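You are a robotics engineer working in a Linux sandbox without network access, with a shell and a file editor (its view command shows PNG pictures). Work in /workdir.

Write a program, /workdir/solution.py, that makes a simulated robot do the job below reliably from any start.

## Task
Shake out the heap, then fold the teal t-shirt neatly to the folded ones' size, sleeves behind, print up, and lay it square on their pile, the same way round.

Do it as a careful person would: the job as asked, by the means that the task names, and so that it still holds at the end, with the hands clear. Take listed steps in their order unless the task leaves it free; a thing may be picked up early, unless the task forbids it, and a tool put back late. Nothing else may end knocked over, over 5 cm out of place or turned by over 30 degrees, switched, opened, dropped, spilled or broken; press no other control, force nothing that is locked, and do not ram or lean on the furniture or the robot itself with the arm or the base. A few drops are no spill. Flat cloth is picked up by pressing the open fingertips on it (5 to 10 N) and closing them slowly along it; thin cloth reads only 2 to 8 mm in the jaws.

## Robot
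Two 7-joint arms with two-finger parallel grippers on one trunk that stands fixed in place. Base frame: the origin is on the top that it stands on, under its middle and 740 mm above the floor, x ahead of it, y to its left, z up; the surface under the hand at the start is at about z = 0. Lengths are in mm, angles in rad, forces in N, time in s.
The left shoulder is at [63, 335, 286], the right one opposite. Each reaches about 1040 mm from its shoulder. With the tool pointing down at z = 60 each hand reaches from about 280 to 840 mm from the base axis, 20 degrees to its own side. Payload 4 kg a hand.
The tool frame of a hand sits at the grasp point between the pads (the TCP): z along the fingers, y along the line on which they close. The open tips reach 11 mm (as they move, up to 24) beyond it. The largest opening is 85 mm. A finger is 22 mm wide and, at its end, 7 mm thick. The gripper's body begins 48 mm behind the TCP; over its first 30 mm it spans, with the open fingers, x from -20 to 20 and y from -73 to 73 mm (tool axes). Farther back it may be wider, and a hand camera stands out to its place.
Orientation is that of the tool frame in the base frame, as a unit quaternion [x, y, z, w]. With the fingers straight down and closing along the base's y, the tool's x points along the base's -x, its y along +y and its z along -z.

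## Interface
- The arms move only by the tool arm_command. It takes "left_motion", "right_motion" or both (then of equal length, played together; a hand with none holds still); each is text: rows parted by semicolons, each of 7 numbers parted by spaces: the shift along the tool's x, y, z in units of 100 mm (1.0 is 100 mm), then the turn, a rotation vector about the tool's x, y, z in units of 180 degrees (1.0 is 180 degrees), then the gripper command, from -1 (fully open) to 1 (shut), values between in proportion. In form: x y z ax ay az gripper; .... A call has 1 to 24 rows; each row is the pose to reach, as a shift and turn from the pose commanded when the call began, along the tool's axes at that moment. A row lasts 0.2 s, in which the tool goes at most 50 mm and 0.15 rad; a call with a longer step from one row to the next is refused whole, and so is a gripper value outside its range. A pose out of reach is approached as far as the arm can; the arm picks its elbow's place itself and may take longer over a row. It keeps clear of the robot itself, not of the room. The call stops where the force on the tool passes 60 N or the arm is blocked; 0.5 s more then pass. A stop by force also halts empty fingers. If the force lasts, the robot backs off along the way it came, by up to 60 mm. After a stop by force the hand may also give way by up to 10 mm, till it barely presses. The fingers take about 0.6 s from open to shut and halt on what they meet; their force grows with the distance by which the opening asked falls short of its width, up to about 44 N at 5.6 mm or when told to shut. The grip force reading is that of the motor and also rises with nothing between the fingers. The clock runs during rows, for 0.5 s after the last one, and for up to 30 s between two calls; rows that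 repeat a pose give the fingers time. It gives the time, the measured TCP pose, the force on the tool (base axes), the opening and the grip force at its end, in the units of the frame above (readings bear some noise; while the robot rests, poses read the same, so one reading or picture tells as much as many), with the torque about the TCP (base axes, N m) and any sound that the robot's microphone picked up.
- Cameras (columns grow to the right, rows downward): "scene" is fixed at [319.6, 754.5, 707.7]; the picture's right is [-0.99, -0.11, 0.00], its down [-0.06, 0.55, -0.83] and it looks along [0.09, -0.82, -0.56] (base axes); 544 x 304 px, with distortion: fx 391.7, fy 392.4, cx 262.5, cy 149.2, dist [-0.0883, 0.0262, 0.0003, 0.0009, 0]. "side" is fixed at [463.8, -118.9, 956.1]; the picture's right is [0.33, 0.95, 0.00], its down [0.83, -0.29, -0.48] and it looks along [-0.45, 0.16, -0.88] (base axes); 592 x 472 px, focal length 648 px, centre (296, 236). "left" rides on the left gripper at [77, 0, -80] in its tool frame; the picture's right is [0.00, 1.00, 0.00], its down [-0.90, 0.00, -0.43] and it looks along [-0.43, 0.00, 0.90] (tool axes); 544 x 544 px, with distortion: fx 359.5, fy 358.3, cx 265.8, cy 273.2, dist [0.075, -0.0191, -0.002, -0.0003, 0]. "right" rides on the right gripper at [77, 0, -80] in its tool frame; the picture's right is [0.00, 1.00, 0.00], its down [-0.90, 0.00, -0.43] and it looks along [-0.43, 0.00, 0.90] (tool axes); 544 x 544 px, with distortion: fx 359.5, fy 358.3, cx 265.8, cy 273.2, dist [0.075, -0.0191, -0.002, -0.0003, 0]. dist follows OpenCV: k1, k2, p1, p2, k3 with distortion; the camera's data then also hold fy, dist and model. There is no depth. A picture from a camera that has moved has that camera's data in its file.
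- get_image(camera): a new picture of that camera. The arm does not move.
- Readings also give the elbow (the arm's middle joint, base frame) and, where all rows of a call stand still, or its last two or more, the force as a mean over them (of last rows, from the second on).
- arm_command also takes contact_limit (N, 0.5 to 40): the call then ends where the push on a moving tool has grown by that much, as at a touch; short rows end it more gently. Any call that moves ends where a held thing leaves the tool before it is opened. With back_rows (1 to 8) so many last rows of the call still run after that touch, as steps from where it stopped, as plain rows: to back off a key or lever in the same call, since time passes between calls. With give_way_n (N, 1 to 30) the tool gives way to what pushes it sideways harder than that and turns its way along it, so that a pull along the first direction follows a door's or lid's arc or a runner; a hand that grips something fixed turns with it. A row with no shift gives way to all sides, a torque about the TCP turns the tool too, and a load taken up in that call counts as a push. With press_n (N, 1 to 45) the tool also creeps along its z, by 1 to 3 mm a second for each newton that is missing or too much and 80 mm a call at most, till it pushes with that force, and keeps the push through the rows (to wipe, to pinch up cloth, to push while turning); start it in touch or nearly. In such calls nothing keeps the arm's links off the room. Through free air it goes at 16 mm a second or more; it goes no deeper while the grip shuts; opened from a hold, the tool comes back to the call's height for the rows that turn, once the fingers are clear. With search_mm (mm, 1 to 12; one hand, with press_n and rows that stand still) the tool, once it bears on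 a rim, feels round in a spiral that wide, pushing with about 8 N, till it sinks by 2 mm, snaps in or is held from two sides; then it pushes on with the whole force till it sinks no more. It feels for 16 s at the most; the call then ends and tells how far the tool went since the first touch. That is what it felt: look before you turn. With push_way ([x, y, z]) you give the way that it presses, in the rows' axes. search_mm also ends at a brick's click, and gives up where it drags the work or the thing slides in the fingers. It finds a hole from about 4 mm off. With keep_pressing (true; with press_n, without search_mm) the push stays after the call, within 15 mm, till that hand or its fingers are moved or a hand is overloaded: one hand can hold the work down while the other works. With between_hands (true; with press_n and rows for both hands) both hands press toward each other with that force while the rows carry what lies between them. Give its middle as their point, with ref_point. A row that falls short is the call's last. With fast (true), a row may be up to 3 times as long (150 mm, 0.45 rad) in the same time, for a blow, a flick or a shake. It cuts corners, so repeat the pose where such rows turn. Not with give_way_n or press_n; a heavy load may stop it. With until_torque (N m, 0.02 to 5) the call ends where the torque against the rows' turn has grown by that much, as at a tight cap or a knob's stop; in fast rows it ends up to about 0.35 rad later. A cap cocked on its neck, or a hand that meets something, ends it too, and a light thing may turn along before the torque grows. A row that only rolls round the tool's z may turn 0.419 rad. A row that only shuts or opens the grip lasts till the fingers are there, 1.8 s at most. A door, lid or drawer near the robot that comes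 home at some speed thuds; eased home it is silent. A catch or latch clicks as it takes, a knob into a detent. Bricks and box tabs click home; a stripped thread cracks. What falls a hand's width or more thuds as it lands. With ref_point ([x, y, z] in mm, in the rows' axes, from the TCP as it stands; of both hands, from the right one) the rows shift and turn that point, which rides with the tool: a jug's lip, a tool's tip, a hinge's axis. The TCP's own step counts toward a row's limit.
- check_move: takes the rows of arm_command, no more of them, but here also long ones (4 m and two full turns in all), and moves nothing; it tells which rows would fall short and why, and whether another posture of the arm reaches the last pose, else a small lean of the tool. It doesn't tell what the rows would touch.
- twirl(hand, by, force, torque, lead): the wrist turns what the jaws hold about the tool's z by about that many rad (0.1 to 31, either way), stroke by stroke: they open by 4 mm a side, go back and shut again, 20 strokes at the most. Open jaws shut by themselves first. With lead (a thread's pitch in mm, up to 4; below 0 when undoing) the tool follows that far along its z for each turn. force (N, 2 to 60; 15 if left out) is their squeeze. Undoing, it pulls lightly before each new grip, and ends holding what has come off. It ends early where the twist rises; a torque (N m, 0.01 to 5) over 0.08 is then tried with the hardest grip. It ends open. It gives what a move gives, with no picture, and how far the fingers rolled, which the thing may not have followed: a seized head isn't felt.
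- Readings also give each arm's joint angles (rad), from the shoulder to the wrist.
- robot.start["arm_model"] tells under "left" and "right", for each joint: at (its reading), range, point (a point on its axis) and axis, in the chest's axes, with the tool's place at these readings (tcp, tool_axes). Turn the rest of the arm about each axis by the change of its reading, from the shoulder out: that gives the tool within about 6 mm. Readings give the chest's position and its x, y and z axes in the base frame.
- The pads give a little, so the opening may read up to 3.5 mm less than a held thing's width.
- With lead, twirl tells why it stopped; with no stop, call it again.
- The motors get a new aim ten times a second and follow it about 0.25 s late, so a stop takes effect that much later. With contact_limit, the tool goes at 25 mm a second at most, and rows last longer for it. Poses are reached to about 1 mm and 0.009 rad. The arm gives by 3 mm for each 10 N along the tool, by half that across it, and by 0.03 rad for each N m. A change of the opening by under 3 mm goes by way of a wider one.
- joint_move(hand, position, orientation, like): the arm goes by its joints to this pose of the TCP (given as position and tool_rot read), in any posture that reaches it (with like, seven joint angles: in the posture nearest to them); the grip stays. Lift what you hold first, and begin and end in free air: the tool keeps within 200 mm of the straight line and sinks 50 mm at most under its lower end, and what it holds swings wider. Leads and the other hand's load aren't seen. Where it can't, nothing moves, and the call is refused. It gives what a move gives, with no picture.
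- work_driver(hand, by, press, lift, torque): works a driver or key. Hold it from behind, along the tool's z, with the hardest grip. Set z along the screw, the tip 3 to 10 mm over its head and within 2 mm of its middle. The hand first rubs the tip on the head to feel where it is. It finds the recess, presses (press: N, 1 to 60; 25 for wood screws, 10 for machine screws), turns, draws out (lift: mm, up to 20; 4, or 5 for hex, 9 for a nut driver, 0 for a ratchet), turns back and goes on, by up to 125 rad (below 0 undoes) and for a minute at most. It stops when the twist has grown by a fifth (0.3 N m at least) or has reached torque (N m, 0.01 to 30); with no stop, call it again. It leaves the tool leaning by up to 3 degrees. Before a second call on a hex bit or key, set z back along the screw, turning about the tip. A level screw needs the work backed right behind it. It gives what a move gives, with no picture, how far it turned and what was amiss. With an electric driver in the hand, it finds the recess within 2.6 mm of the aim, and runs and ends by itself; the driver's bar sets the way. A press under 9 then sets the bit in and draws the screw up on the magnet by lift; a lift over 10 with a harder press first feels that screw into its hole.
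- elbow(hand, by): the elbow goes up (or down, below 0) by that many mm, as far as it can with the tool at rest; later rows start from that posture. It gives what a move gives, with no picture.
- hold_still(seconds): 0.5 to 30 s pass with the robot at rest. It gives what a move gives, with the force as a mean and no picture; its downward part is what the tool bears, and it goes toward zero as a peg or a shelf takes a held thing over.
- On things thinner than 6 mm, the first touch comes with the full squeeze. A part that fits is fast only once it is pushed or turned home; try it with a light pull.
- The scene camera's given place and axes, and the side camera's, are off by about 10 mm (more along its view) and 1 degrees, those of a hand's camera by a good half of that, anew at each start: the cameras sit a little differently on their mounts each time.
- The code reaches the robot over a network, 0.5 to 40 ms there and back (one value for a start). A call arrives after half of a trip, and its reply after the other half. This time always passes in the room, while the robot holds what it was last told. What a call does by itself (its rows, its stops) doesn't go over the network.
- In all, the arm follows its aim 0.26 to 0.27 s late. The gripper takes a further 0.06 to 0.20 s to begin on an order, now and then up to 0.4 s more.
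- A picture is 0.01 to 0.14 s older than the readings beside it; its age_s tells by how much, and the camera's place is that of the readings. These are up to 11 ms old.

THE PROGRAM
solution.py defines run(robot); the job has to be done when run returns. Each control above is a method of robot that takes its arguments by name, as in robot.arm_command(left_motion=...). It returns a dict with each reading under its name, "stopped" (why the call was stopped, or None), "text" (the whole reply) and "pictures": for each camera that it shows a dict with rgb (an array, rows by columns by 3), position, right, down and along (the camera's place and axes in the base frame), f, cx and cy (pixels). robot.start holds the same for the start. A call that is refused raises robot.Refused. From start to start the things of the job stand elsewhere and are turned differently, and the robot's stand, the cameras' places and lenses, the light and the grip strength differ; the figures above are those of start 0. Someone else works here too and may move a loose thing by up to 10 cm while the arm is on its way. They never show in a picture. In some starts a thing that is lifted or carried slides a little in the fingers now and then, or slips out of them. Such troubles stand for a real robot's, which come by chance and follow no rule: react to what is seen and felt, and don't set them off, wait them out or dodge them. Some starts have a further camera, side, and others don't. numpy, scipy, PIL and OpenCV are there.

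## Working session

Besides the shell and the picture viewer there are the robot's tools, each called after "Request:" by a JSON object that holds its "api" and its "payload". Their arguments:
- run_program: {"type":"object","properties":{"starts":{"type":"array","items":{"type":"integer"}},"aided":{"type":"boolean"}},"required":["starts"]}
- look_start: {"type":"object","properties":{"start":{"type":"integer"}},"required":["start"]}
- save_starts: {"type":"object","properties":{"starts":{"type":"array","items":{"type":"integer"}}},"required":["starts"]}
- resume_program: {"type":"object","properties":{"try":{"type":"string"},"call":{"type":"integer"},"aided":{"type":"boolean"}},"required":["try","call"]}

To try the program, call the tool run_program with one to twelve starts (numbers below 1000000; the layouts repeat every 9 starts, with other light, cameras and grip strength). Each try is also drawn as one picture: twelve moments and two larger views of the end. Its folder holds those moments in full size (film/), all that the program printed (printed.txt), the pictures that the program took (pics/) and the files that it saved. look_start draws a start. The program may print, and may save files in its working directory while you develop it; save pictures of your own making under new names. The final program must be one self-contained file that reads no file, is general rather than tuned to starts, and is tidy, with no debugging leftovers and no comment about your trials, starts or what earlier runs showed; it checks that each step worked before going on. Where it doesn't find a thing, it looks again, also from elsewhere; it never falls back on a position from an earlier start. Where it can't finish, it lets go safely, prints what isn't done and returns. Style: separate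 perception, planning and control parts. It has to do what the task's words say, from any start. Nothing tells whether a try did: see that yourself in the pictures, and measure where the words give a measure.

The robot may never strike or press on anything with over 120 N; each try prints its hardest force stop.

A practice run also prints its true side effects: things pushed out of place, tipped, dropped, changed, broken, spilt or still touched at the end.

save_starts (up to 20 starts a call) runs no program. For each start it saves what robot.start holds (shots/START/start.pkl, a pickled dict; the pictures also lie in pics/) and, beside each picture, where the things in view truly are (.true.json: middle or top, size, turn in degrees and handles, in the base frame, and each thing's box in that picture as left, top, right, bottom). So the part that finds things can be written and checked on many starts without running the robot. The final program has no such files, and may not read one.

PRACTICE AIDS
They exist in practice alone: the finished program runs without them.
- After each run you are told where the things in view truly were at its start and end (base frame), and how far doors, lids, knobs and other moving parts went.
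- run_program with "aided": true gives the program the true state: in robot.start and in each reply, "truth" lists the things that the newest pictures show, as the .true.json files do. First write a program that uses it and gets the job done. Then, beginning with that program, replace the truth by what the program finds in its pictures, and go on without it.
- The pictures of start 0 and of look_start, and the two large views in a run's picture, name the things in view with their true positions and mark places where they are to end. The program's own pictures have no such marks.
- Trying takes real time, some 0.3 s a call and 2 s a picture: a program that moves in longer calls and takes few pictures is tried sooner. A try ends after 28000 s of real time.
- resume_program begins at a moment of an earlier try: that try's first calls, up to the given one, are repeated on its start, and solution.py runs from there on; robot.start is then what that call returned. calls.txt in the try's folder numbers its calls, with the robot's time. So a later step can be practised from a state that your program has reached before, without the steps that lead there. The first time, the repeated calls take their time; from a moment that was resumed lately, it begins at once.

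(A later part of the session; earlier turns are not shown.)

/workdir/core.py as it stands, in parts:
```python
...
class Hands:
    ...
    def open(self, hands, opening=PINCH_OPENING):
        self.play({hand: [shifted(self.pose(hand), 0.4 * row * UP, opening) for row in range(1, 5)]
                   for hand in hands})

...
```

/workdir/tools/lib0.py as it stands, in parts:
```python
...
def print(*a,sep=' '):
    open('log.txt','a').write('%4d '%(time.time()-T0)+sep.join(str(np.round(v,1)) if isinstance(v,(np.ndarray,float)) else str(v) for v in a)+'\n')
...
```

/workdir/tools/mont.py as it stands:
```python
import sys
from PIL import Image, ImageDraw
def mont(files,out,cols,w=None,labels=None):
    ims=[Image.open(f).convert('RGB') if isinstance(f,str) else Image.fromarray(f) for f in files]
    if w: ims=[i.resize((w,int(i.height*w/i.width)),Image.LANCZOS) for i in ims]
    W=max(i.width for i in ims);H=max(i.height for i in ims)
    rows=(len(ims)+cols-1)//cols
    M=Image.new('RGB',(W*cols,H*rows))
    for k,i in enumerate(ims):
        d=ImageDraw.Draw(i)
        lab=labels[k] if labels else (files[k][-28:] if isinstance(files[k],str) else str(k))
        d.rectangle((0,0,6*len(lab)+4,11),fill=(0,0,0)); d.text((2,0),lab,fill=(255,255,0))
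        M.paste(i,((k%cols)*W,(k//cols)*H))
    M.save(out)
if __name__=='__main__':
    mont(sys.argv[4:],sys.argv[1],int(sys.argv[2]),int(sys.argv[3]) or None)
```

```bash
cd /workdir && cat src/c_arms.py src/dev.py src/dev_draw.py src/dev_log.py; cat tools/res.py tools/sheet.py tools/build.sh; ls runs exp tools; nproc; free -g
```

```text
# ------------------------------------------------------------------ planning: arms

FRONT_WALL, RIGHT_WALL = 728, -432
SHELF_EDGE = np.array([515, 685])
POLE = np.array([[20, 0, 50, 60], [-20, 0, 170, 35], [-60, 0, 290, 35], [-100, 0, 410, 35]])
HAND_BALLS = np.array([[0, 0, -10, 20], [0, 28, -65, 30], [0, -28, -65, 30], [0, 0, -125, 45],
                       [0, 0, -190, 45], [0, 0, -250, 48], [0, 0, -310, 50],
                       [80, 0, -88, 22], [62, 0, -175, 32]])
FINGER_REACH = 24
ELBOW_BULGE = 48
ELBOW_Y = {"left": 335, "right": -225}


def pose(point, z, yaw=-180, lean=(0, 0), opening=0):
    return np.array([point[0], point[1], z, yaw, lean[0], lean[1], opening], float)


def tool_axes(poses):
    flat = np.radians(np.reshape(poses, (-1, 7)))
    zero = np.zeros(len(flat))
    tilt = Rotation.from_rotvec(np.c_[-flat[:, 5], flat[:, 4], zero])
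    turn = Rotation.from_rotvec(np.c_[zero, zero, flat[:, 3]])
    axes = (tilt * turn).as_matrix() @ np.diag([-1.0, 1.0, -1.0])
    return axes.reshape(np.shape(poses)[:-1] + (3, 3))


def tips_at(point, z, yaw, lean, opening=0):
    """The pose that puts the fingertips at this point and height."""
    result = pose(point, z, yaw, lean, opening)
    result[:3] -= FINGER_REACH * tool_axes(result)[:, 2]
    return result


def shifted(start, shift, opening=None):
    result = np.array(start, float)
    result[:3] += shift
    if opening is not None:
        result[6] = opening
    return result


def legs(routes, first, end=None):
    return {hand: route[first:end] for hand, route in routes.items()}


def subdivide(routes, step, turn):
    """Fills in the hands' routes (arrays [..., waypoint, 7]) in step with each other."""
    spans = {hand: np.diff(route, axis=-2) for hand, route in routes.items()}
    sizes = [np.maximum(np.linalg.norm(span[..., :3], axis=-1) / step,
                        np.linalg.norm(span[..., 3:6], axis=-1) / turn) for span in spans.values()]
    counts = np.max([size.reshape(-1, size.shape[-1]).max(0) for size in sizes], axis=0)
    counts = np.maximum(np.ceil(counts), 1).astype(int)
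    leg = np.repeat(np.arange(len(counts)), counts)
    part = np.concatenate([np.arange(1, n + 1) / n for n in counts])[:, None]
    return {hand: routes[hand][..., leg, :] + part * spans[hand][..., leg, :] for hand in routes}


class Arm:
    """Kinematics of one arm, for many postures at once; its body is a chain of balls."""

    def __init__(self, model, chest):
        self.rest = np.array(model["at"])
        self.limits = np.array(model["range"]).T
        self.points = np.array(model["point"]) + chest
        self.axes = np.array(model["axis"]) / np.linalg.norm(model["axis"], axis=1)[:, None]
        self.skews = np.array([np.cross(np.eye(3), axis) for axis in self.axes])
        self.tcp = np.array(model["tcp"]) + chest
        self.tool = np.array(model["tool_axes"]).T
        self.radii = np.r_[[50] * 3, [48] * 6, [52], [44] * 3, HAND_BALLS[:, 3]]
        self.bulge = ELBOW_BULGE * (np.arange(len(self.radii)) == 9)

    def forward(self, joints):
        turn = np.tile(np.eye(3), (len(joints), 1, 1))
        shift = np.zeros((len(joints), 3))
        points, axes = [], []
        for k, angle in enumerate((joints - self.rest).T[:, :, None, None]):
            points.append(turn @ self.points[k] + shift)
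            axes.append(turn @ self.axes[k])
            skew = self.skews[k]
            turn = turn @ (np.eye(3) + np.sin(angle) * skew + (1 - np.cos(angle)) * (skew @ skew))
            shift = points[k] - turn @ self.points[k]
        return turn @ self.tcp + shift, turn @ self.tool, np.stack(points, 1), np.stack(axes, 1)

    def solve(self, joints, poses, rounds):
        """The nearest postures that reach the poses, and by how much they miss them."""
        wanted = tool_axes(poses)
        for left in range(rounds, -1, -1):
            tcp, tool, points, axes = self.forward(joints)
            twist = np.cross(tool, wanted, axis=1).sum(2) / 2
            error = np.c_[(poses[:, :3] - tcp) / 300, twist]
            if left:
                rates = np.concatenate([np.cross(axes, tcp[:, None] - points) / 300, axes], 2)
                gram = rates.transpose(0, 2, 1) @ rates + 1e-3 * np.eye(6)
                change = (rates @ np.linalg.solve(gram, error[..., None]))[..., 0]
                change /= np.maximum(1, np.abs(change).max(1, keepdims=True) / 0.4)
                joints = np.clip(joints + change, self.limits[0] + 0.04, self.limits[1] - 0.04)
        return joints, 300 * np.linalg.norm(error, axis=1)

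    def balls(self, joints):
        tcp, tool, points, _ = self.forward(joints)
        shoulder, elbow, wrist = (points[:, None, k] for k in (1, 3, 5))
        return np.concatenate([
            shoulder * [1, 1, 0] + np.array([50, 130, 210])[:, None] * [0, 0, 1],
            shoulder + np.linspace(0, 1, 7)[:, None] * (elbow - shoulder),
            elbow + np.linspace(0.25, 0.75, 3)[:, None] * (wrist - elbow),
            tcp[:, None] + HAND_BALLS[:, :3] @ tool.transpose(0, 2, 1)], 1)

    def follow(self, joints, paths, fixtures):
        """Balls along each path [option, step, 7], and each path's least clearance from the room
        and from the fixtures, which are balls too."""
        joints = np.tile(joints, (len(paths), 1))
        balls, reached = [], np.ones(len(paths), bool)
        for poses in paths.transpose(1, 0, 2):
            joints, miss = self.solve(joints, poses, 3)
            reached &= miss < 6
            balls.append(self.balls(joints))
        balls = np.stack(balls, 1)
        shelf = np.linalg.norm(np.maximum(SHELF_EDGE - balls[..., ::2], 0), axis=-1)
        fixed = (np.linalg.norm(balls[..., None, :] - fixtures[:, :3], axis=-1) - fixtures[:, 3]).min(-1)
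        room = np.min([FRONT_WALL - balls[..., 0], balls[..., 1] - RIGHT_WALL - self.bulge, shelf, fixed], 0)
        own = (np.linalg.norm(balls[:, :, 13:, None] - balls[:, :, None, :7], axis=-1)
               - self.radii[13:, None] - self.radii[:7]).min((1, 2, 3))
        clearance = np.minimum((room - self.radii).min((1, 2)), own)
        return balls, np.where(reached, clearance, -np.inf)

    def posture(self, target, elbow_y):
        """The posture for a pose in which the elbow stands on top, as near to this y as it can."""
        wrist = target[:3] + tool_axes(target) @ HAND_BALLS[6, :3]
        base = np.radians(bearing(wrist - self.points[1])) * self.axes[0, 2]
        seeds = np.array([[base + swivel, 0.4, -swivel, 1.6, 0, 1.1, 0] for swivel in np.linspace(-1, 1, 21)])
        joints, miss = self.solve(seeds, np.tile(target, (len(seeds), 1)), 30)
        return joints[np.argmin(np.abs(self.forward(joints)[2][:, 3, 1] - elbow_y) + 20 * miss)]


class RoutePlanner:
    """Picks, out of several ways to do a move, the cheapest that keeps both arms clear."""

    def __init__(self, start):
        chest = np.array(start["chest position"], float)
        self.arms = {hand: Arm(start["arm_model"][hand], chest) for hand in HANDS}

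    def choose(self, joints, poses, options):
        """options: for each moving hand a list of (cost, waypoints). Gives (cost, routes) or None."""
        length = len(next(iter(options.values()))[0][1])
        offered = {hand: options.get(hand, [(0, [poses[hand]] * length)]) for hand in HANDS}
        routes = {hand: np.array([[poses[hand], *way] for _, way in offered[hand]]) for hand in HANDS}
        paths = subdivide(routes, 50, 17)
        balls, clear, ranked = {}, {}, {}
        for hand, other in (HANDS, HANDS[::-1]):
            column = np.c_[self.arms[other].balls(joints[other][None])[0, :4], [55] * 4]
            balls[hand], clear[hand] = self.arms[hand].follow(joints[hand], paths[hand], np.r_[POLE, column])
            costs = np.array([cost for cost, _ in offered[hand]]) + self.crowding(clear[hand])
            ranked[hand] = [(costs[k], k) for k in np.flatnonzero(clear[hand] > 0)]
        reach = self.arms["left"].radii[:, None] + self.arms["right"].radii
        best = None
        for (cost_l, i), (cost_r, j) in sorted(itertools.product(ranked["left"], ranked["right"]),
                                               key=lambda pair: pair[0][0] + pair[1][0]):
            if best and best[0] <= cost_l + cost_r:
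                break
            gaps = np.linalg.norm(balls["left"][i][:, :, None] - balls["right"][j][:, None], axis=-1)
            gap = (gaps - reach).min() - 5
            cost = cost_l + cost_r + self.crowding(gap)
            if gap > 0 and (best is None or cost < best[0]):
                picks = {"left": i, "right": j}
                best = cost, {hand: routes[hand][picks[hand], 1:] for hand in options}
        return best

    @staticmethod
    def crowding(clearance):
        return 1.5 * np.clip(25 - clearance, 0, 25)


# ---- development hooks
_D={'n':0,'truth':None,'last':None,'things':{},'views':None,'frame':None}
def _save():
    if _D['last']:
        views,o,L,truth,marks,text,z=_D['last']
        cv2.imwrite('s%02d.jpg'%_D['n'],draw_state(views,o,L,truth,marks,text,z)[...,::-1],[cv2.IMWRITE_JPEG_QUALITY,92])
def _picture(self):
    r=self.robot.get_image(camera='left')
    for t in r.get('truth') or []:
        if t['name'].startswith('teal'): _D['truth']=t
        else:
            old=_D['things'].get(t['name'])
            if old and distance(old['centre'],t['centre'])>4: log('MOVED',t['name'],old['centre'],t['centre'])
            _D['things'][t['name']]=t
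    return r['pictures']['left']
Hands.picture=_picture
_find_shirt=find_shirt
def find_shirt(views,z): _D['views']=list(views); return _find_shirt(views,z)
_look=Job.look
def look(self,z=3,point=WORK_MIDDLE,height=590):
    o=_look(self,z,point,height); _D['n']+=1; L=self.finder.find(o); t=_D['truth']; r=self.hands.reading
    text='%d t%.0f cov %.2f m %.2f fl %.0f'%(_D['n'],r['clock'],o.cover,L.match,o.flower_area)
    _D['last']=[_D['views'],o,L if L.match>.75 and not _D['frame'] else None,t,[],text,z]; _save()
    _pk.dump(dict(views=[v.__dict__ for v in _D['views']],truth=t,z=z,mount=self.mount,pile_top=self.pile_top,last_ends=self.last_ends,pile=self.pile.__dict__,things=_D['things'],frame=_D['frame'] and _D['frame'].__dict__),open('s%02d.pkl'%_D['n'],'wb'))
    log('LOOK',text,'v',len(_D['views']),'top',t and t['top_z'])
    if _D['frame'] and z<10: log('   profile',*[side_profile(o,_D['frame'],s).round().astype(int) for s in (-1,1)])
    return o
Job.look=look
_flat_frame=flat_frame
def flat_frame(*a):
    f=_D['frame']=_flat_frame(*a)
    if f: log('FLAT',f.centre,f.angle,f.width)
    return f
_pinch=Hands.pinch
def pinch(self,routes,*a,**k):
    if _D['last']:
        _D['last'][4]+=[(v[1],(255,0,255) if h=='left' else (255,160,0)) for h,v in routes.items()]; _save()
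    return _pinch(self,routes,*a,**k)
Hands.pinch=pinch
_play=Hands.play
def play(self,paths,**o):
    t0=self.reading['clock']; s=_play(self,paths,**o); r=self.reading
    x=' | '.join(l for l in extras(r).split(' | ') if l and 'hardest press' not in l and 'changed by as much' not in l)
    if 'press_n' in o: log(' pinch %.0fs'%(r['clock']-t0),*[(h[0],self.pose(h)[:6].round().astype(int).tolist(),self.width(h),r[h+'_wrist_force'][2]) for h in paths])
    if x or s and 'changed by as much' not in s: log('  play',list(o),s,'|',x[:200])
    if r['right_elbow'][1]<-335: log('  ELBOW',r['right_elbow'],self.pose('right'))
    return s
Hands.play=play
_open=Hands.open
def _opn(self,hands,*a): log('  open',*[(h[0],self.pose(h)[:6].round().astype(int).tolist(),self.width(h)) for h in hands]); _open(self,hands,*a)
Hands.open=_opn
_tp=Hands.take_posture
def tp(self,h,t):
    e=self.reading[h+'_elbow']; ok=_tp(self,h,t); log('  posture',h,e,self.reading[h+'_elbow'],self.reading['stopped'] or '','' if ok else 'REFUSED'); return ok
Hands.take_posture=tp
_stretch=Hands.stretch
def stretch(self,*a):
    d=distance(self.position('left'),self.position('right')); _stretch(self,*a)
    log('  stretch %.0f -> %.0f'%(d,distance(self.position('left'),self.position('right'))),[self.width(h) for h in HANDS])
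Hands.stretch=stretch
def _tinit(self,*a): log('TROUBLE',*a); Exception.__init__(self,*a)
Trouble.__init__=_tinit
_fit_box=fit_box
def fit_box(*a):
    b=_fit_box(*a); log('  box',b.centre,b.angle,b.length,b.width); return b
_neat=neat_box
def neat_box(o,*a):
    b=_neat(o,*a); x=_fit_box(o.mask,a[0])
    log('  neat',bool(b),'fill %.2f stray %.0f'%(o.cover*CUT_AREA/x.length/x.width,np.abs(x.local(o.points)[:,1]).max()-x.width/2),'flower',x.local(o.flower)+[FLOWER_FROM_NECK-x.length/2,0] if o.flower is not None else None,'off',_D['job'].pile.local(x.centre),wrap(x.angle-_D['job'].pile.angle)); return b
_shake_out=Job.shake_out
class _Cap(Exception): pass
CAP=520
def shake_out(self,d):
    if self.hands.reading['clock']>CAP: raise _Cap()
    return _shake_out(self,d)
Job.shake_out=shake_out
_locate=Job.locate_pile
def locate(self,n): _locate(self,n); log('PILE',self.pile.centre,self.pile.angle,self.pile.length,self.pile.width,self.pile_top,self.mount*[1,1,1,57,57,57])
Job.locate_pile=locate
_init=Job.__init__
def init(self,robot): _D['job']=self; _init(self,robot)
Job.__init__=init
_run=run
def run(robot):
    try: _run(robot)
    except _Cap: log('CAPPED')
    except Exception:
        import traceback; log('CRASH',traceback.format_exc())
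    j=_D['job']; log('END',j.hands.reading['clock'],_D['truth'])
def draw_state(views,outline,layout=None,truth=None,marks=(),text='',z=3):
    img=np.zeros(MAP_POINTS.shape[:2]+(3,),np.uint8); seen=np.zeros(img.shape[:2],bool)
    for v in views:
        c,s=v.top_view(z); img[s&~seen]=c[s&~seen]; seen|=s
    px=lambda p: tuple(int(round(t)) for t in ((np.array(p[:2])-MAP_ORIGIN)/CELL)[::-1])
    if layout is not None:
        d=layout.depth(MAP_POINTS); img[np.abs(d)<1.2]=(255,255,255)
        for s in (1,-1):
            cv2.circle(img,px(layout.place(np.array(CUT['hem'])*[1,s])),6,(255,255,255),1)
    if outline is not None:
        for c in outline.corners:
            if c.angle<125: cv2.circle(img,px(c.point),2,(0,255,0),-1)
    if truth:
        for p,col in zip(truth['own_corners']+[truth['neck']],[(255,0,0)]*2+[(0,0,255)]*2+[(255,255,0)]): cv2.drawMarker(img,px(p),col,cv2.MARKER_TILTED_CROSS,8,2)
    for p,col in marks: cv2.circle(img,px(p),9,col,2)
    img=np.ascontiguousarray(img[50:420,110:580][::-1,::-1])
    for i,t in enumerate(text.split('\n')):
        cv2.putText(img,t,(3,355-16*i),0,.5,(0,0,0),3); cv2.putText(img,t,(3,355-16*i),0,.5,(255,255,255),1)
    return img
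import time as _t, pickle as _pk
_T0=_t.time()
def log(*a):
    open('log.txt','a').write('%4d '%(_t.time()-_T0)+' '.join(str(np.round(v,1).tolist()) if isinstance(v,(np.ndarray,float,np.floating)) else str(v) for v in a)+'\n')
_STD=('clock','left_','right_','chest')
def extras(r): return ' | '.join(l for l in r['text'].split('\n') if not l.startswith(_STD) and 'allow a turn' not in l)
"""res.py exp.py RUN:CALL[:variant] ... : dev solution.py that resumes with the job state of the RUN whose call has this clock; exp.py defines exp(job,robot,variant)"""
import sys,pickle,re,glob,subprocess,numpy as np
exp=sys.argv[1]
st=pickle.load(open('/workdir/shots/0/start.pkl','rb'))
states=[]
for a in sys.argv[2:]:
    run,call,var=(a+':0').split(':')[:3]
    d=pickle.load(open(sorted(glob.glob(f'/workdir/runs/{run}/s*.pkl'))[0],'rb'))
    if 'mount' in d: mount=d['mount']
    else: mount=np.array(eval(re.search(r'mount (\[.*?\])',open(f'/workdir/runs/{run}/log.txt').read()).group(1)))/[1,1,1,57,57,57]
    t=[float(l.split()[1]) for l in open(f'/workdir/runs/{run}/calls.txt') if l.split()[0]==call][0]
    p=d['pile']; states.append((t,list(map(float,mount)),list(map(float,p['centre'])),[float(p[k]) for k in ('angle','length','width')],var))
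print([(s[0],s[-1]) for s in states])
code=f'''
_MODEL={st["arm_model"]!r}
{open(exp).read()}
def _run(robot):
    robot.start['arm_model']=_MODEL; robot.start.setdefault('chest position',[0,0,285.6])
    t,mount,centre,box,var=min({states!r},key=lambda s:abs(s[0]-robot.start['clock']))
    job=Job(robot); job.mount=np.array(mount); job.pile_top=33
    job.pile=Box(np.array(centre),*box); log('RESUME',t,var)
    for h in HANDS:
        if job.hands.width(h)<20: job.hands.aim[h][6]=0
    try: exp(job,robot,var)
    except Trouble as t: log('TROUBLE',t)
'''
open('/tmp/res_extra.py','w').write(code)
subprocess.run(['/workdir/tools/build.sh','dev','/tmp/res_extra.py'])
"""sheet.py RUN [width] [first] [count]: one row of state pictures per start"""
import sys,glob
from PIL import Image, ImageDraw
pat=sys.argv[1]; w=int(sys.argv[2]) if len(sys.argv)>2 else 220; a=int(sys.argv[3]) if len(sys.argv)>3 else 0; n=int(sys.argv[4]) if len(sys.argv)>4 else 9
dirs=[d for p in pat.split(',') for d in sorted(glob.glob(f'/workdir/runs/{p}*'))]
rows=[(d,sorted(glob.glob(d+'/s*.jpg'))[a:][:n]) for d in dirs]; h=w*370//470
M=Image.new('RGB',(w*max(len(r) for _,r in rows),h*len(rows)))
for i,(d,r) in enumerate(rows):
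    for k,f in enumerate(r): M.paste(Image.open(f).resize((w,h),Image.LANCZOS),(k*w,i*h))
    ImageDraw.Draw(M).text((2,i*h),d.split('/')[-1],fill=(255,255,0))
M.save('/workdir/view/a.png')
#!/bin/bash
# build.sh [dev|final] [extra file]
cd /workdir
cat src/a_head.py src/b_see.py src/b_shirt.py src/c_arms.py src/d_plan.py src/e_control.py src/f_task.py > core.py
if [ "$1" = final ]; then cp core.py solution.py; else cat core.py src/dev_log.py src/dev_draw.py src/dev.py $2 > solution.py; fi
python3 -c "exec(open('solution.py').read())"
exp:
fold1.py
fold2.py
fold3.py
fold4.py
fold5.py
lay1.py
lay2.py
look1.py
rel1.py
rel2.py
smooth1.py

runs:
002_start0
003_start0
004_start0
004_start3
005_start0
005_start2
005_start3
005_start5
006_start3
007_start3
008_start3
009_start3
010_start0
010_start1
010_start2
010_start3
010_start4
010_start5
010_start6
010_start7
010_start8
011_start0
011_start1
011_start12
011_start13
011_start2
011_start3
011_start4
011_start5
011_start6
011_start7
011_start8
011_start9
012_start9
013_start9
014_start7
015_start7
016_start9
017_start7
018_start9
019_start7
020_start9
021_start9
022_start7
023_start7
024_start7
025_start7
026_start7
027_start18
027_start19
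027_start20
027_start21
027_start22
027_start23
027_start24
027_start25
027_start26
027_start27
027_start28
027_start29

tools:
build.sh
cam.py
fake.py
kin.py
lib0.py
mont.py
off.py
res.py
res.sh
sheet.py
2
               total        used        free      shared  buff/cache   available
Mem:               3           0           3           0           0           3
Swap:              0           0           0
```

```bash
cd /workdir && ls runs/027_start18 runs/027_start18/film; python3 - <<'E'
from PIL import Image
import glob
for s in (18,):
    for f in sorted(glob.glob(f'runs/027_start{s}/*.png'))+sorted(glob.glob(f'runs/027_start{s}/film/*')): print(f, Image.open(f).size)
E
cat runs/027_start18/printed.txt | head; tail -5 runs/027_start18/log.txt | cut -c1-1200
```

```text
runs/027_start18:
calls.txt
film
film.png
log.txt
pics
printed.txt
s01.jpg
s01.pkl
s02.jpg
s02.pkl
s03.jpg
s03.pkl
s04.jpg
s04.pkl
s05.jpg
s05.pkl
s06.jpg
s06.pkl
s07.jpg
s07.pkl
s08.jpg
s08.pkl
s09.jpg
s09.pkl
s10.jpg
s10.pkl
s11.jpg
s11.pkl
s12.jpg
s12.pkl
s13.jpg
s13.pkl
solution.py

runs/027_start18/film:
00_0s.png
01_22s.png
02_52s.png
03_76s.png
04_105s.png
05_126s.png
06_159s.png
07_189s.png
08_236s.png
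09_289s.png
10_381s.png
11_439s.png
runs/027_start18/film.png (1280, 1000)
runs/027_start18/film/00_0s.png (640, 400)
runs/027_start18/film/01_22s.png (640, 400)
runs/027_start18/film/02_52s.png (640, 400)
runs/027_start18/film/03_76s.png (640, 400)
runs/027_start18/film/04_105s.png (640, 400)
runs/027_start18/film/05_126s.png (640, 400)
runs/027_start18/film/06_159s.png (640, 400)
runs/027_start18/film/07_189s.png (640, 400)
runs/027_start18/film/08_236s.png (640, 400)
runs/027_start18/film/09_289s.png (640, 400)
runs/027_start18/film/10_381s.png (640, 400)
runs/027_start18/film/11_439s.png (640, 400)
3814 MOVED folded yellow t-shirt [174.0, 535.0, 31.0] [166.0, 532.0, 31.0]
3815 LOOK 13 t439 cov 0.25 m 0.54 fl 3608 v 1 top 76.0
3815   box [172.4, 524.7] 14.9 211.7 181.7
3815   neat True fill 0.97 stray 9 flower [4.5, 15.8] off [-1.9, -8.4] -6.1
3815 END 438.8 {'name': 'teal t-shirt', 'centre': [169.0, 526.0, 54.0], 'corners': [[55.0, 586.0, 46.0], [103.0, 416.0, 56.0], [287.0, 460.0, 59.0], [240.0, 644.0, 66.0]], 'top_z': 76.0, 'own_corners': [[253.0, 568.0, 54.0], [260.0, 518.0, 55.0], [211.0, 561.0, 51.0], [195.0, 526.0, 58.0]], 'lies_open': 0.27, 'neck': [263.0, 572.0, 48.0]}
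```

```bash
cd /workdir && python3 tools/mont.py view/a.png 4 470 $(for s in 18 24 27 28; do ls runs/027_start$s/s*.jpg | tail -2 | head -1; done) $(for s in 18 24 27 28; do ls runs/027_start$s/s*.jpg | tail -1; done); for s in 18 24 27 28; do tail -1 runs/027_start$s/log.txt | cut -c1-900; done
```

```text
3815 END 438.8 {'name': 'teal t-shirt', 'centre': [169.0, 526.0, 54.0], 'corners': [[55.0, 586.0, 46.0], [103.0, 416.0, 56.0], [287.0, 460.0, 59.0], [240.0, 644.0, 66.0]], 'top_z': 76.0, 'own_corners': [[253.0, 568.0, 54.0], [260.0, 518.0, 55.0], [211.0, 561.0, 51.0], [195.0, 526.0, 58.0]], 'lies_open': 0.27, 'neck': [263.0, 572.0, 48.0]}
4221 END 534.0 {'name': 'teal t-shirt', 'centre': [145.0, 529.0, 56.0], 'corners': [[33.0, 582.0, 56.0], [72.0, 424.0, 50.0], [267.0, 490.0, 70.0], [209.0, 643.0, 46.0]], 'top_z': 84.0, 'own_corners': [[201.0, 612.0, 47.0], [239.0, 520.0, 56.0], [160.0, 450.0, 61.0], [172.0, 582.0, 57.0]], 'lies_open': 0.26, 'neck': [252.0, 525.0, 46.0]}
2346 END 320.7 {'name': 'teal t-shirt', 'centre': [160.0, 526.0, 55.0], 'corners': [[43.0, 576.0, 59.0], [95.0, 424.0, 50.0], [286.0, 494.0, 61.0], [225.0, 648.0, 55.0]], 'top_z': 90.0, 'own_corners': [[237.0, 584.0, 48.0], [250.0, 544.0, 54.0], [182.0, 465.0, 51.0], [194.0, 522.0, 72.0]], 'lies_open': 0.26, 'neck': [272.0, 534.0, 54.0]}
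4357 END 525.7 {'name': 'teal t-shirt', 'centre': [191.0, 524.0, 54.0], 'corners': [[92.0, 597.0, 47.0], [111.0, 428.0, 50.0], [298.0, 446.0, 48.0], [290.0, 620.0, 45.0]], 'top_z': 82.0, 'own_corners': [[281.0, 548.0, 55.0], [289.0, 535.0, 52.0], [192.0, 532.0, 46.0], [232.0, 495.0, 58.0]], 'lies_open': 0.26, 'neck': [304.0, 531.0, 61.0]}
```

View /workdir/view/a.png

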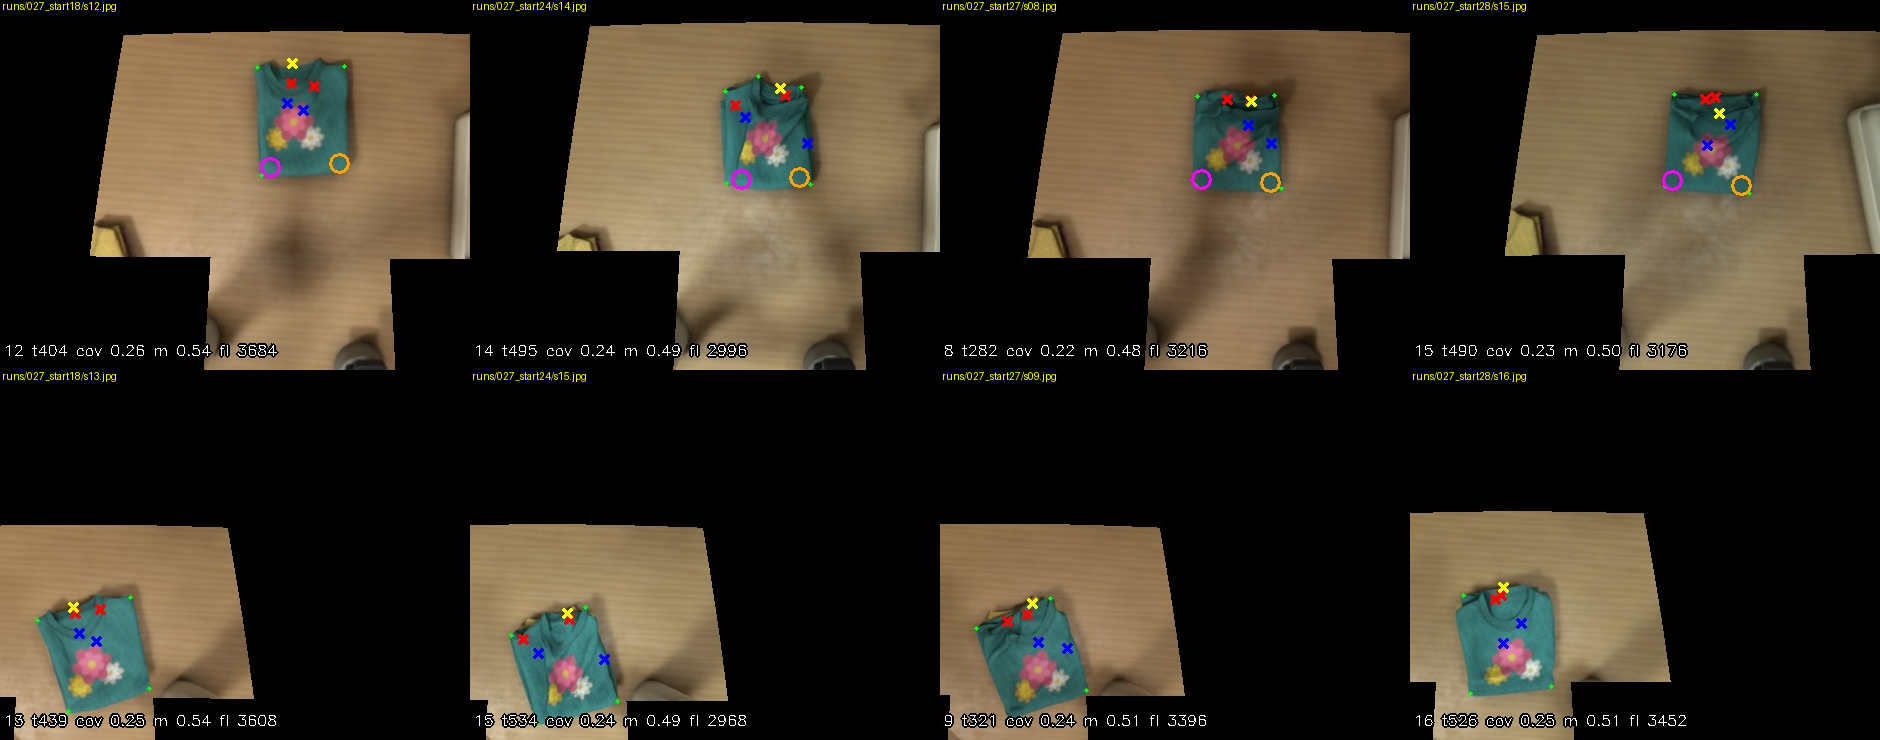

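View /workdir/runs/027_start18/film.png

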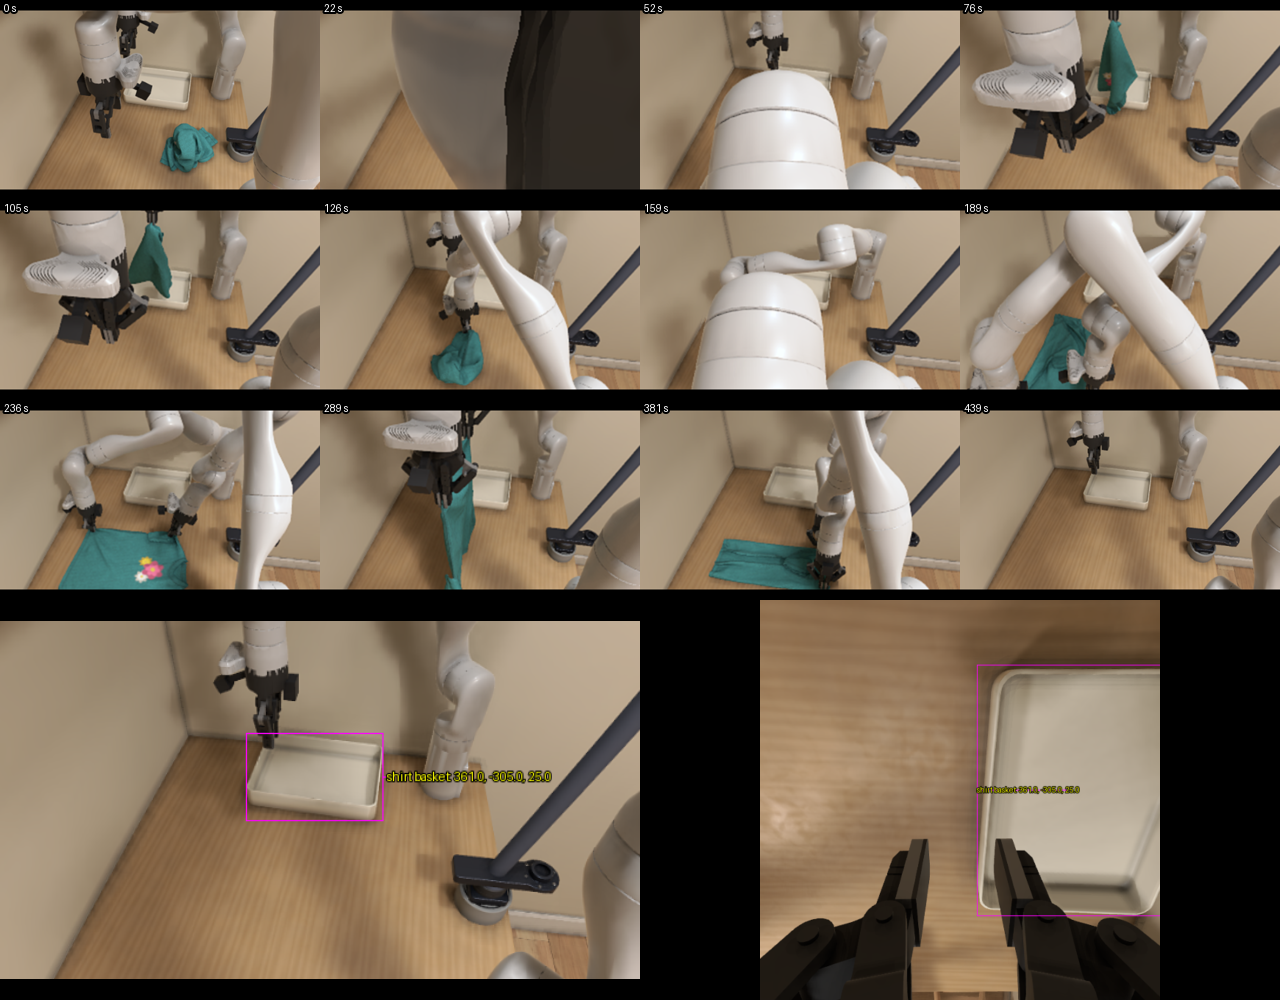

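```bash
cd /workdir && cat tools/off.py | head -40; cat tools/fake.py | head -60; grep -v "box\|profile\|posture" runs/027_start22/log.txt | cut -c1-200 | head -70
```

```text
"""offline helpers"""
import pickle,glob,re
exec(open('/workdir/core.py').read(),globals()); exec(open('/workdir/src/dev_draw.py').read(),globals())
np.set_printoptions(suppress=True,linewidth=200,precision=1)
def load(f):
    d=pickle.load(open(f,'rb')); vs=[]
    for v in d['views']:
        o=View.__new__(View); o.__dict__.update(v); vs.append(o)
    return vs,d
"""kinematic stand-in for Hands: offline feasibility checks"""
import pickle,time
exec(open('/workdir/core.py').read(),globals())
np.set_printoptions(suppress=True,linewidth=200)
ST=pickle.load(open('/workdir/shots/0/start.pkl','rb'))
class Fake(Hands):
    def __init__(s):
        s.planner=RoutePlanner(ST); s.aim={}; s.reading={}
        s.take_posture('left',camera_over(WORK_MIDDLE,590)); s.take_posture('right',PARKED)
    def take_posture(s,h,t): s.aim[h]=t; s.reading[h+'_joint angles']=s.planner.arms[h].posture(t,ELBOW_Y[h])
    def pose(s,h): return s.aim[h]
    def position(s,h): return s.aim[h][:3]
    def axes(s,h): return tool_axes(s.aim[h])
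    def width(s,h): return 3
    def play(s,paths,**k):
        for h,p in paths.items():
            q=s.reading[h+'_joint angles'][None]
            for x in p: q,_=s.planner.arms[h].solve(q,np.array(x)[None],3)
            s.reading[h+'_joint angles']=q[0]; s.aim[h]=np.array(p[-1])
    def mend_posture(s,h): s.take_posture(h,s.aim[h]) if abs(s.elbow(h)[1]-ELBOW_Y[h])>45 else 0
    def stretch(s,w): pass
    def elbow(s,h): return s.planner.arms[h].forward(s.reading[h+'_joint angles'][None])[2][0,3].round()
def fakejob():
    j=Job.__new__(Job); j.hands=Fake(); j.middle=105; j.last_ends=[]; return j
def brief(r): return r and {h:[np.round(v[k][:6]).astype(int).tolist() for k in (1,-1)] for h,v in r.items()}
  35 PILE [140.2, 521.3] 17.5 215.1 174.7 33.1 [2.9, 2.4, 0.7, -0.3, 0.5, 0.0]
  42 LOOK 1 t32 cov 0.19 m 0.57 fl 0 v 2 top 111.0
 141  pinch 9s ('l', [273, 74, 28, -90, 0, 0], 1.9, 6.5)
 258   open ('l', [430, 406, 33, -180, 0, 0], 1.9)
 288 LOOK 2 t64 cov 0.33 m 0.59 fl 3280 v 1 top 54.0
 432  pinch 8s ('l', [447, 395, 28, -83, 0, 0], 3.8, 7.0) ('r', [498, -3, 26, -84, 0, -1], 4.7, 5.0)
 519   stretch 401 -> 459 [3.5, 4.7]
 645   open ('l', [586, 372, 31, -91, 0, 0], 3.5) ('r', [589, -86, 37, -91, 0, 0], 4.7)
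 702 LOOK 3 t104 cov 0.51 m 0.80 fl 1088 v 1 top 45.0
 840  pinch 9s ('l', [418, 293, 26, -241, 0, 0], 2.4, 7.8) ('r', [601, -52, 27, -241, 0, 0], 5.5, 6.3)
 906   stretch 384 -> 513 [2.4, 5.1]
 975   open ('l', [591, 422, 32, -269, 0, 0], 2.4) ('r', [588, -88, 35, -269, 0, 0], 5.1)
1011 LOOK 4 t146 cov 0.49 m 0.82 fl 0 v 1 top 34.0
1105  pinch 9s ('l', [606, 422, 28, -145, -9, -6], 4.3, 5.9) ('r', [416, 285, 28, -145, -9, -6], 5.4, 6.0)
1162   stretch 241 -> 315 [4.0, 4.6]
1287   open ('l', [589, 276, 34, -91, 0, 0], 4.0) ('r', [588, -38, 32, -90, 0, 0], 4.6)
1327 LOOK 5 t186 cov 0.81 m 0.90 fl 0 v 1 top 29.0
1468  pinch 8s ('l', [627, 258, 28, -94, 0, 0], 4.9, 7.4) ('r', [606, 13, 26, -95, 0, 0], 5.1, 6.4)
1551 TROUBLE the cloth slipped out of the jaws
1589   open ('l', [393, 165, 89, -90, 0, 0], 4.6) ('r', [362, -27, 478, -90, 0, 0], 0.0)
1634 LOOK 6 t220 cov 0.18 m 0.53 fl 0 v 1 top 95.0
1760  pinch 8s ('l', [314, 232, 29, -126, 0, 0], 3.8, 6.9)
1889   open ('l', [429, 411, 35, -180, 0, 0], 3.3)
1912 LOOK 7 t252 cov 0.43 m 0.80 fl 0 v 1 top 51.0
2017  pinch 9s ('l', [442, 393, 28, -258, 0, 0], 4.3, 6.0) ('r', [532, 19, 26, -258, 0, 0], 4.1, 6.5)
2081   stretch 388 -> 446 [3.4, 4.1]
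2162   open ('l', [586, 355, 32, -271, 1, 0], 3.4) ('r', [588, -89, 36, -271, 0, 0], 4.1)
2209 LOOK 8 t293 cov 0.60 m 0.93 fl 0 v 1 top 32.0
2333  pinch 13s ('l', [379, 69, 26, -207, 0, 0], 3.6, 6.9) ('r', [605, -48, 26, -208, 0, 0], 6.0, 5.8)
2386   stretch 256 -> 290 [2.4, 5.2]
2454   open ('l', [587, 265, 33, -270, 0, 0], 2.4) ('r', [586, -22, 33, -270, 0, 0], 5.2)
2491   ELBOW [224.2, -351.0, 672.9] [438.8, -155.3, 240.9, -180.1, 0.2, 0.1, 30.0]
2501 LOOK 9 t345 cov 0.92 m 0.91 fl 3664 v 1 top 28.0
2592  pinch 9s ('l', [600, 268, 26, -195, 0, 0], 4.7, 7.2) ('r', [310, 341, 28, -235, 11, -15], 3.3, 7.1)
2665   stretch 303 -> 338 [3.3, 3.3]
2765   open ('l', [588, 289, 31, -90, 0, 0], 3.3) ('r', [589, -48, 36, -130, 0, 0], 3.3)
2795 LOOK 10 t385 cov 0.83 m 0.90 fl 0 v 1 top 37.0
2860  pinch 9s ('l', [339, 324, 26, -192, 0, 0], 4.3, 6.5) ('r', [602, 271, 28, -152, -17, -8], 1.5, 5.1)
2895   stretch 273 -> 305 [3.7, 1.5]
2968   open ('l', [583, 270, 29, -271, 1, 0], 3.8) ('r', [589, -32, 34, -231, 0, 0], 1.5)
3053 LOOK 11 t432 cov 0.85 m 0.91 fl 0 v 1 top 29.0
3281  pinch 10s ('l', [566, -3, 26, -174, 0, 0], 4.5, 6.5) ('r', [252, -33, 27, -173, 0, 0], 5.1, 6.2)
3424   stretch 312 -> 341 [4.5, 4.3]
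3548   open ('l', [588, 294, 35, -90, 0, 0], 4.5) ('r', [583, -50, 32, -90, 0, 0], 4.3)
3597 LOOK 12 t473 cov 0.90 m 0.96 fl 0 v 1 top 22.0
3673  pinch 4s ('l', [359, 329, 26, -186, 0, 0], 3.7, 5.6) ('r', [598, 296, 28, -146, -22, -15], 0.9, 7.8)
3673   open ('l', [359, 329, 26, -186, 0, 0], 3.7) ('r', [598, 296, 28, -146, -22, -15], 0.9)
3717 TROUBLE a pinch caught no cloth
3721 LOOK 13 t488 cov 0.88 m 0.94 fl 0 v 1 top 23.0
3815  pinch 9s ('l', [361, 321, 27, -184, 0, 0], 3.8, 6.5) ('r', [597, 304, 28, -144, -21, -16], 1.9, 6.9)
3905   stretch 236 -> 260 [3.8, 1.9]
4008   open ('l', [588, 248, 32, -270, 0, 0], 3.8) ('r', [585, -10, 31, -230, -10, 0], 1.9)
4042 CAPPED
4042 END 523.0 {'name': 'teal t-shirt', 'centre': [462.0, 114.0, 5.0], 'corners': [[222.0, 44.0, 4.0], [622.0, -58.0, 15.0], [622.0, 320.0, 2.0], [345.0, 347.0, 6.0]], 'top_z': 23.0, 'own_corners': [[
```

```bash
cd /workdir && python3 tools/sheet.py 027_start22,027_start25,027_start26,027_start23 250 0 7 && cp view/a.png view/b.png && python3 tools/sheet.py 027_start22,027_start25,027_start26,027_start23 250 7 7
```

```text
(no output)
```

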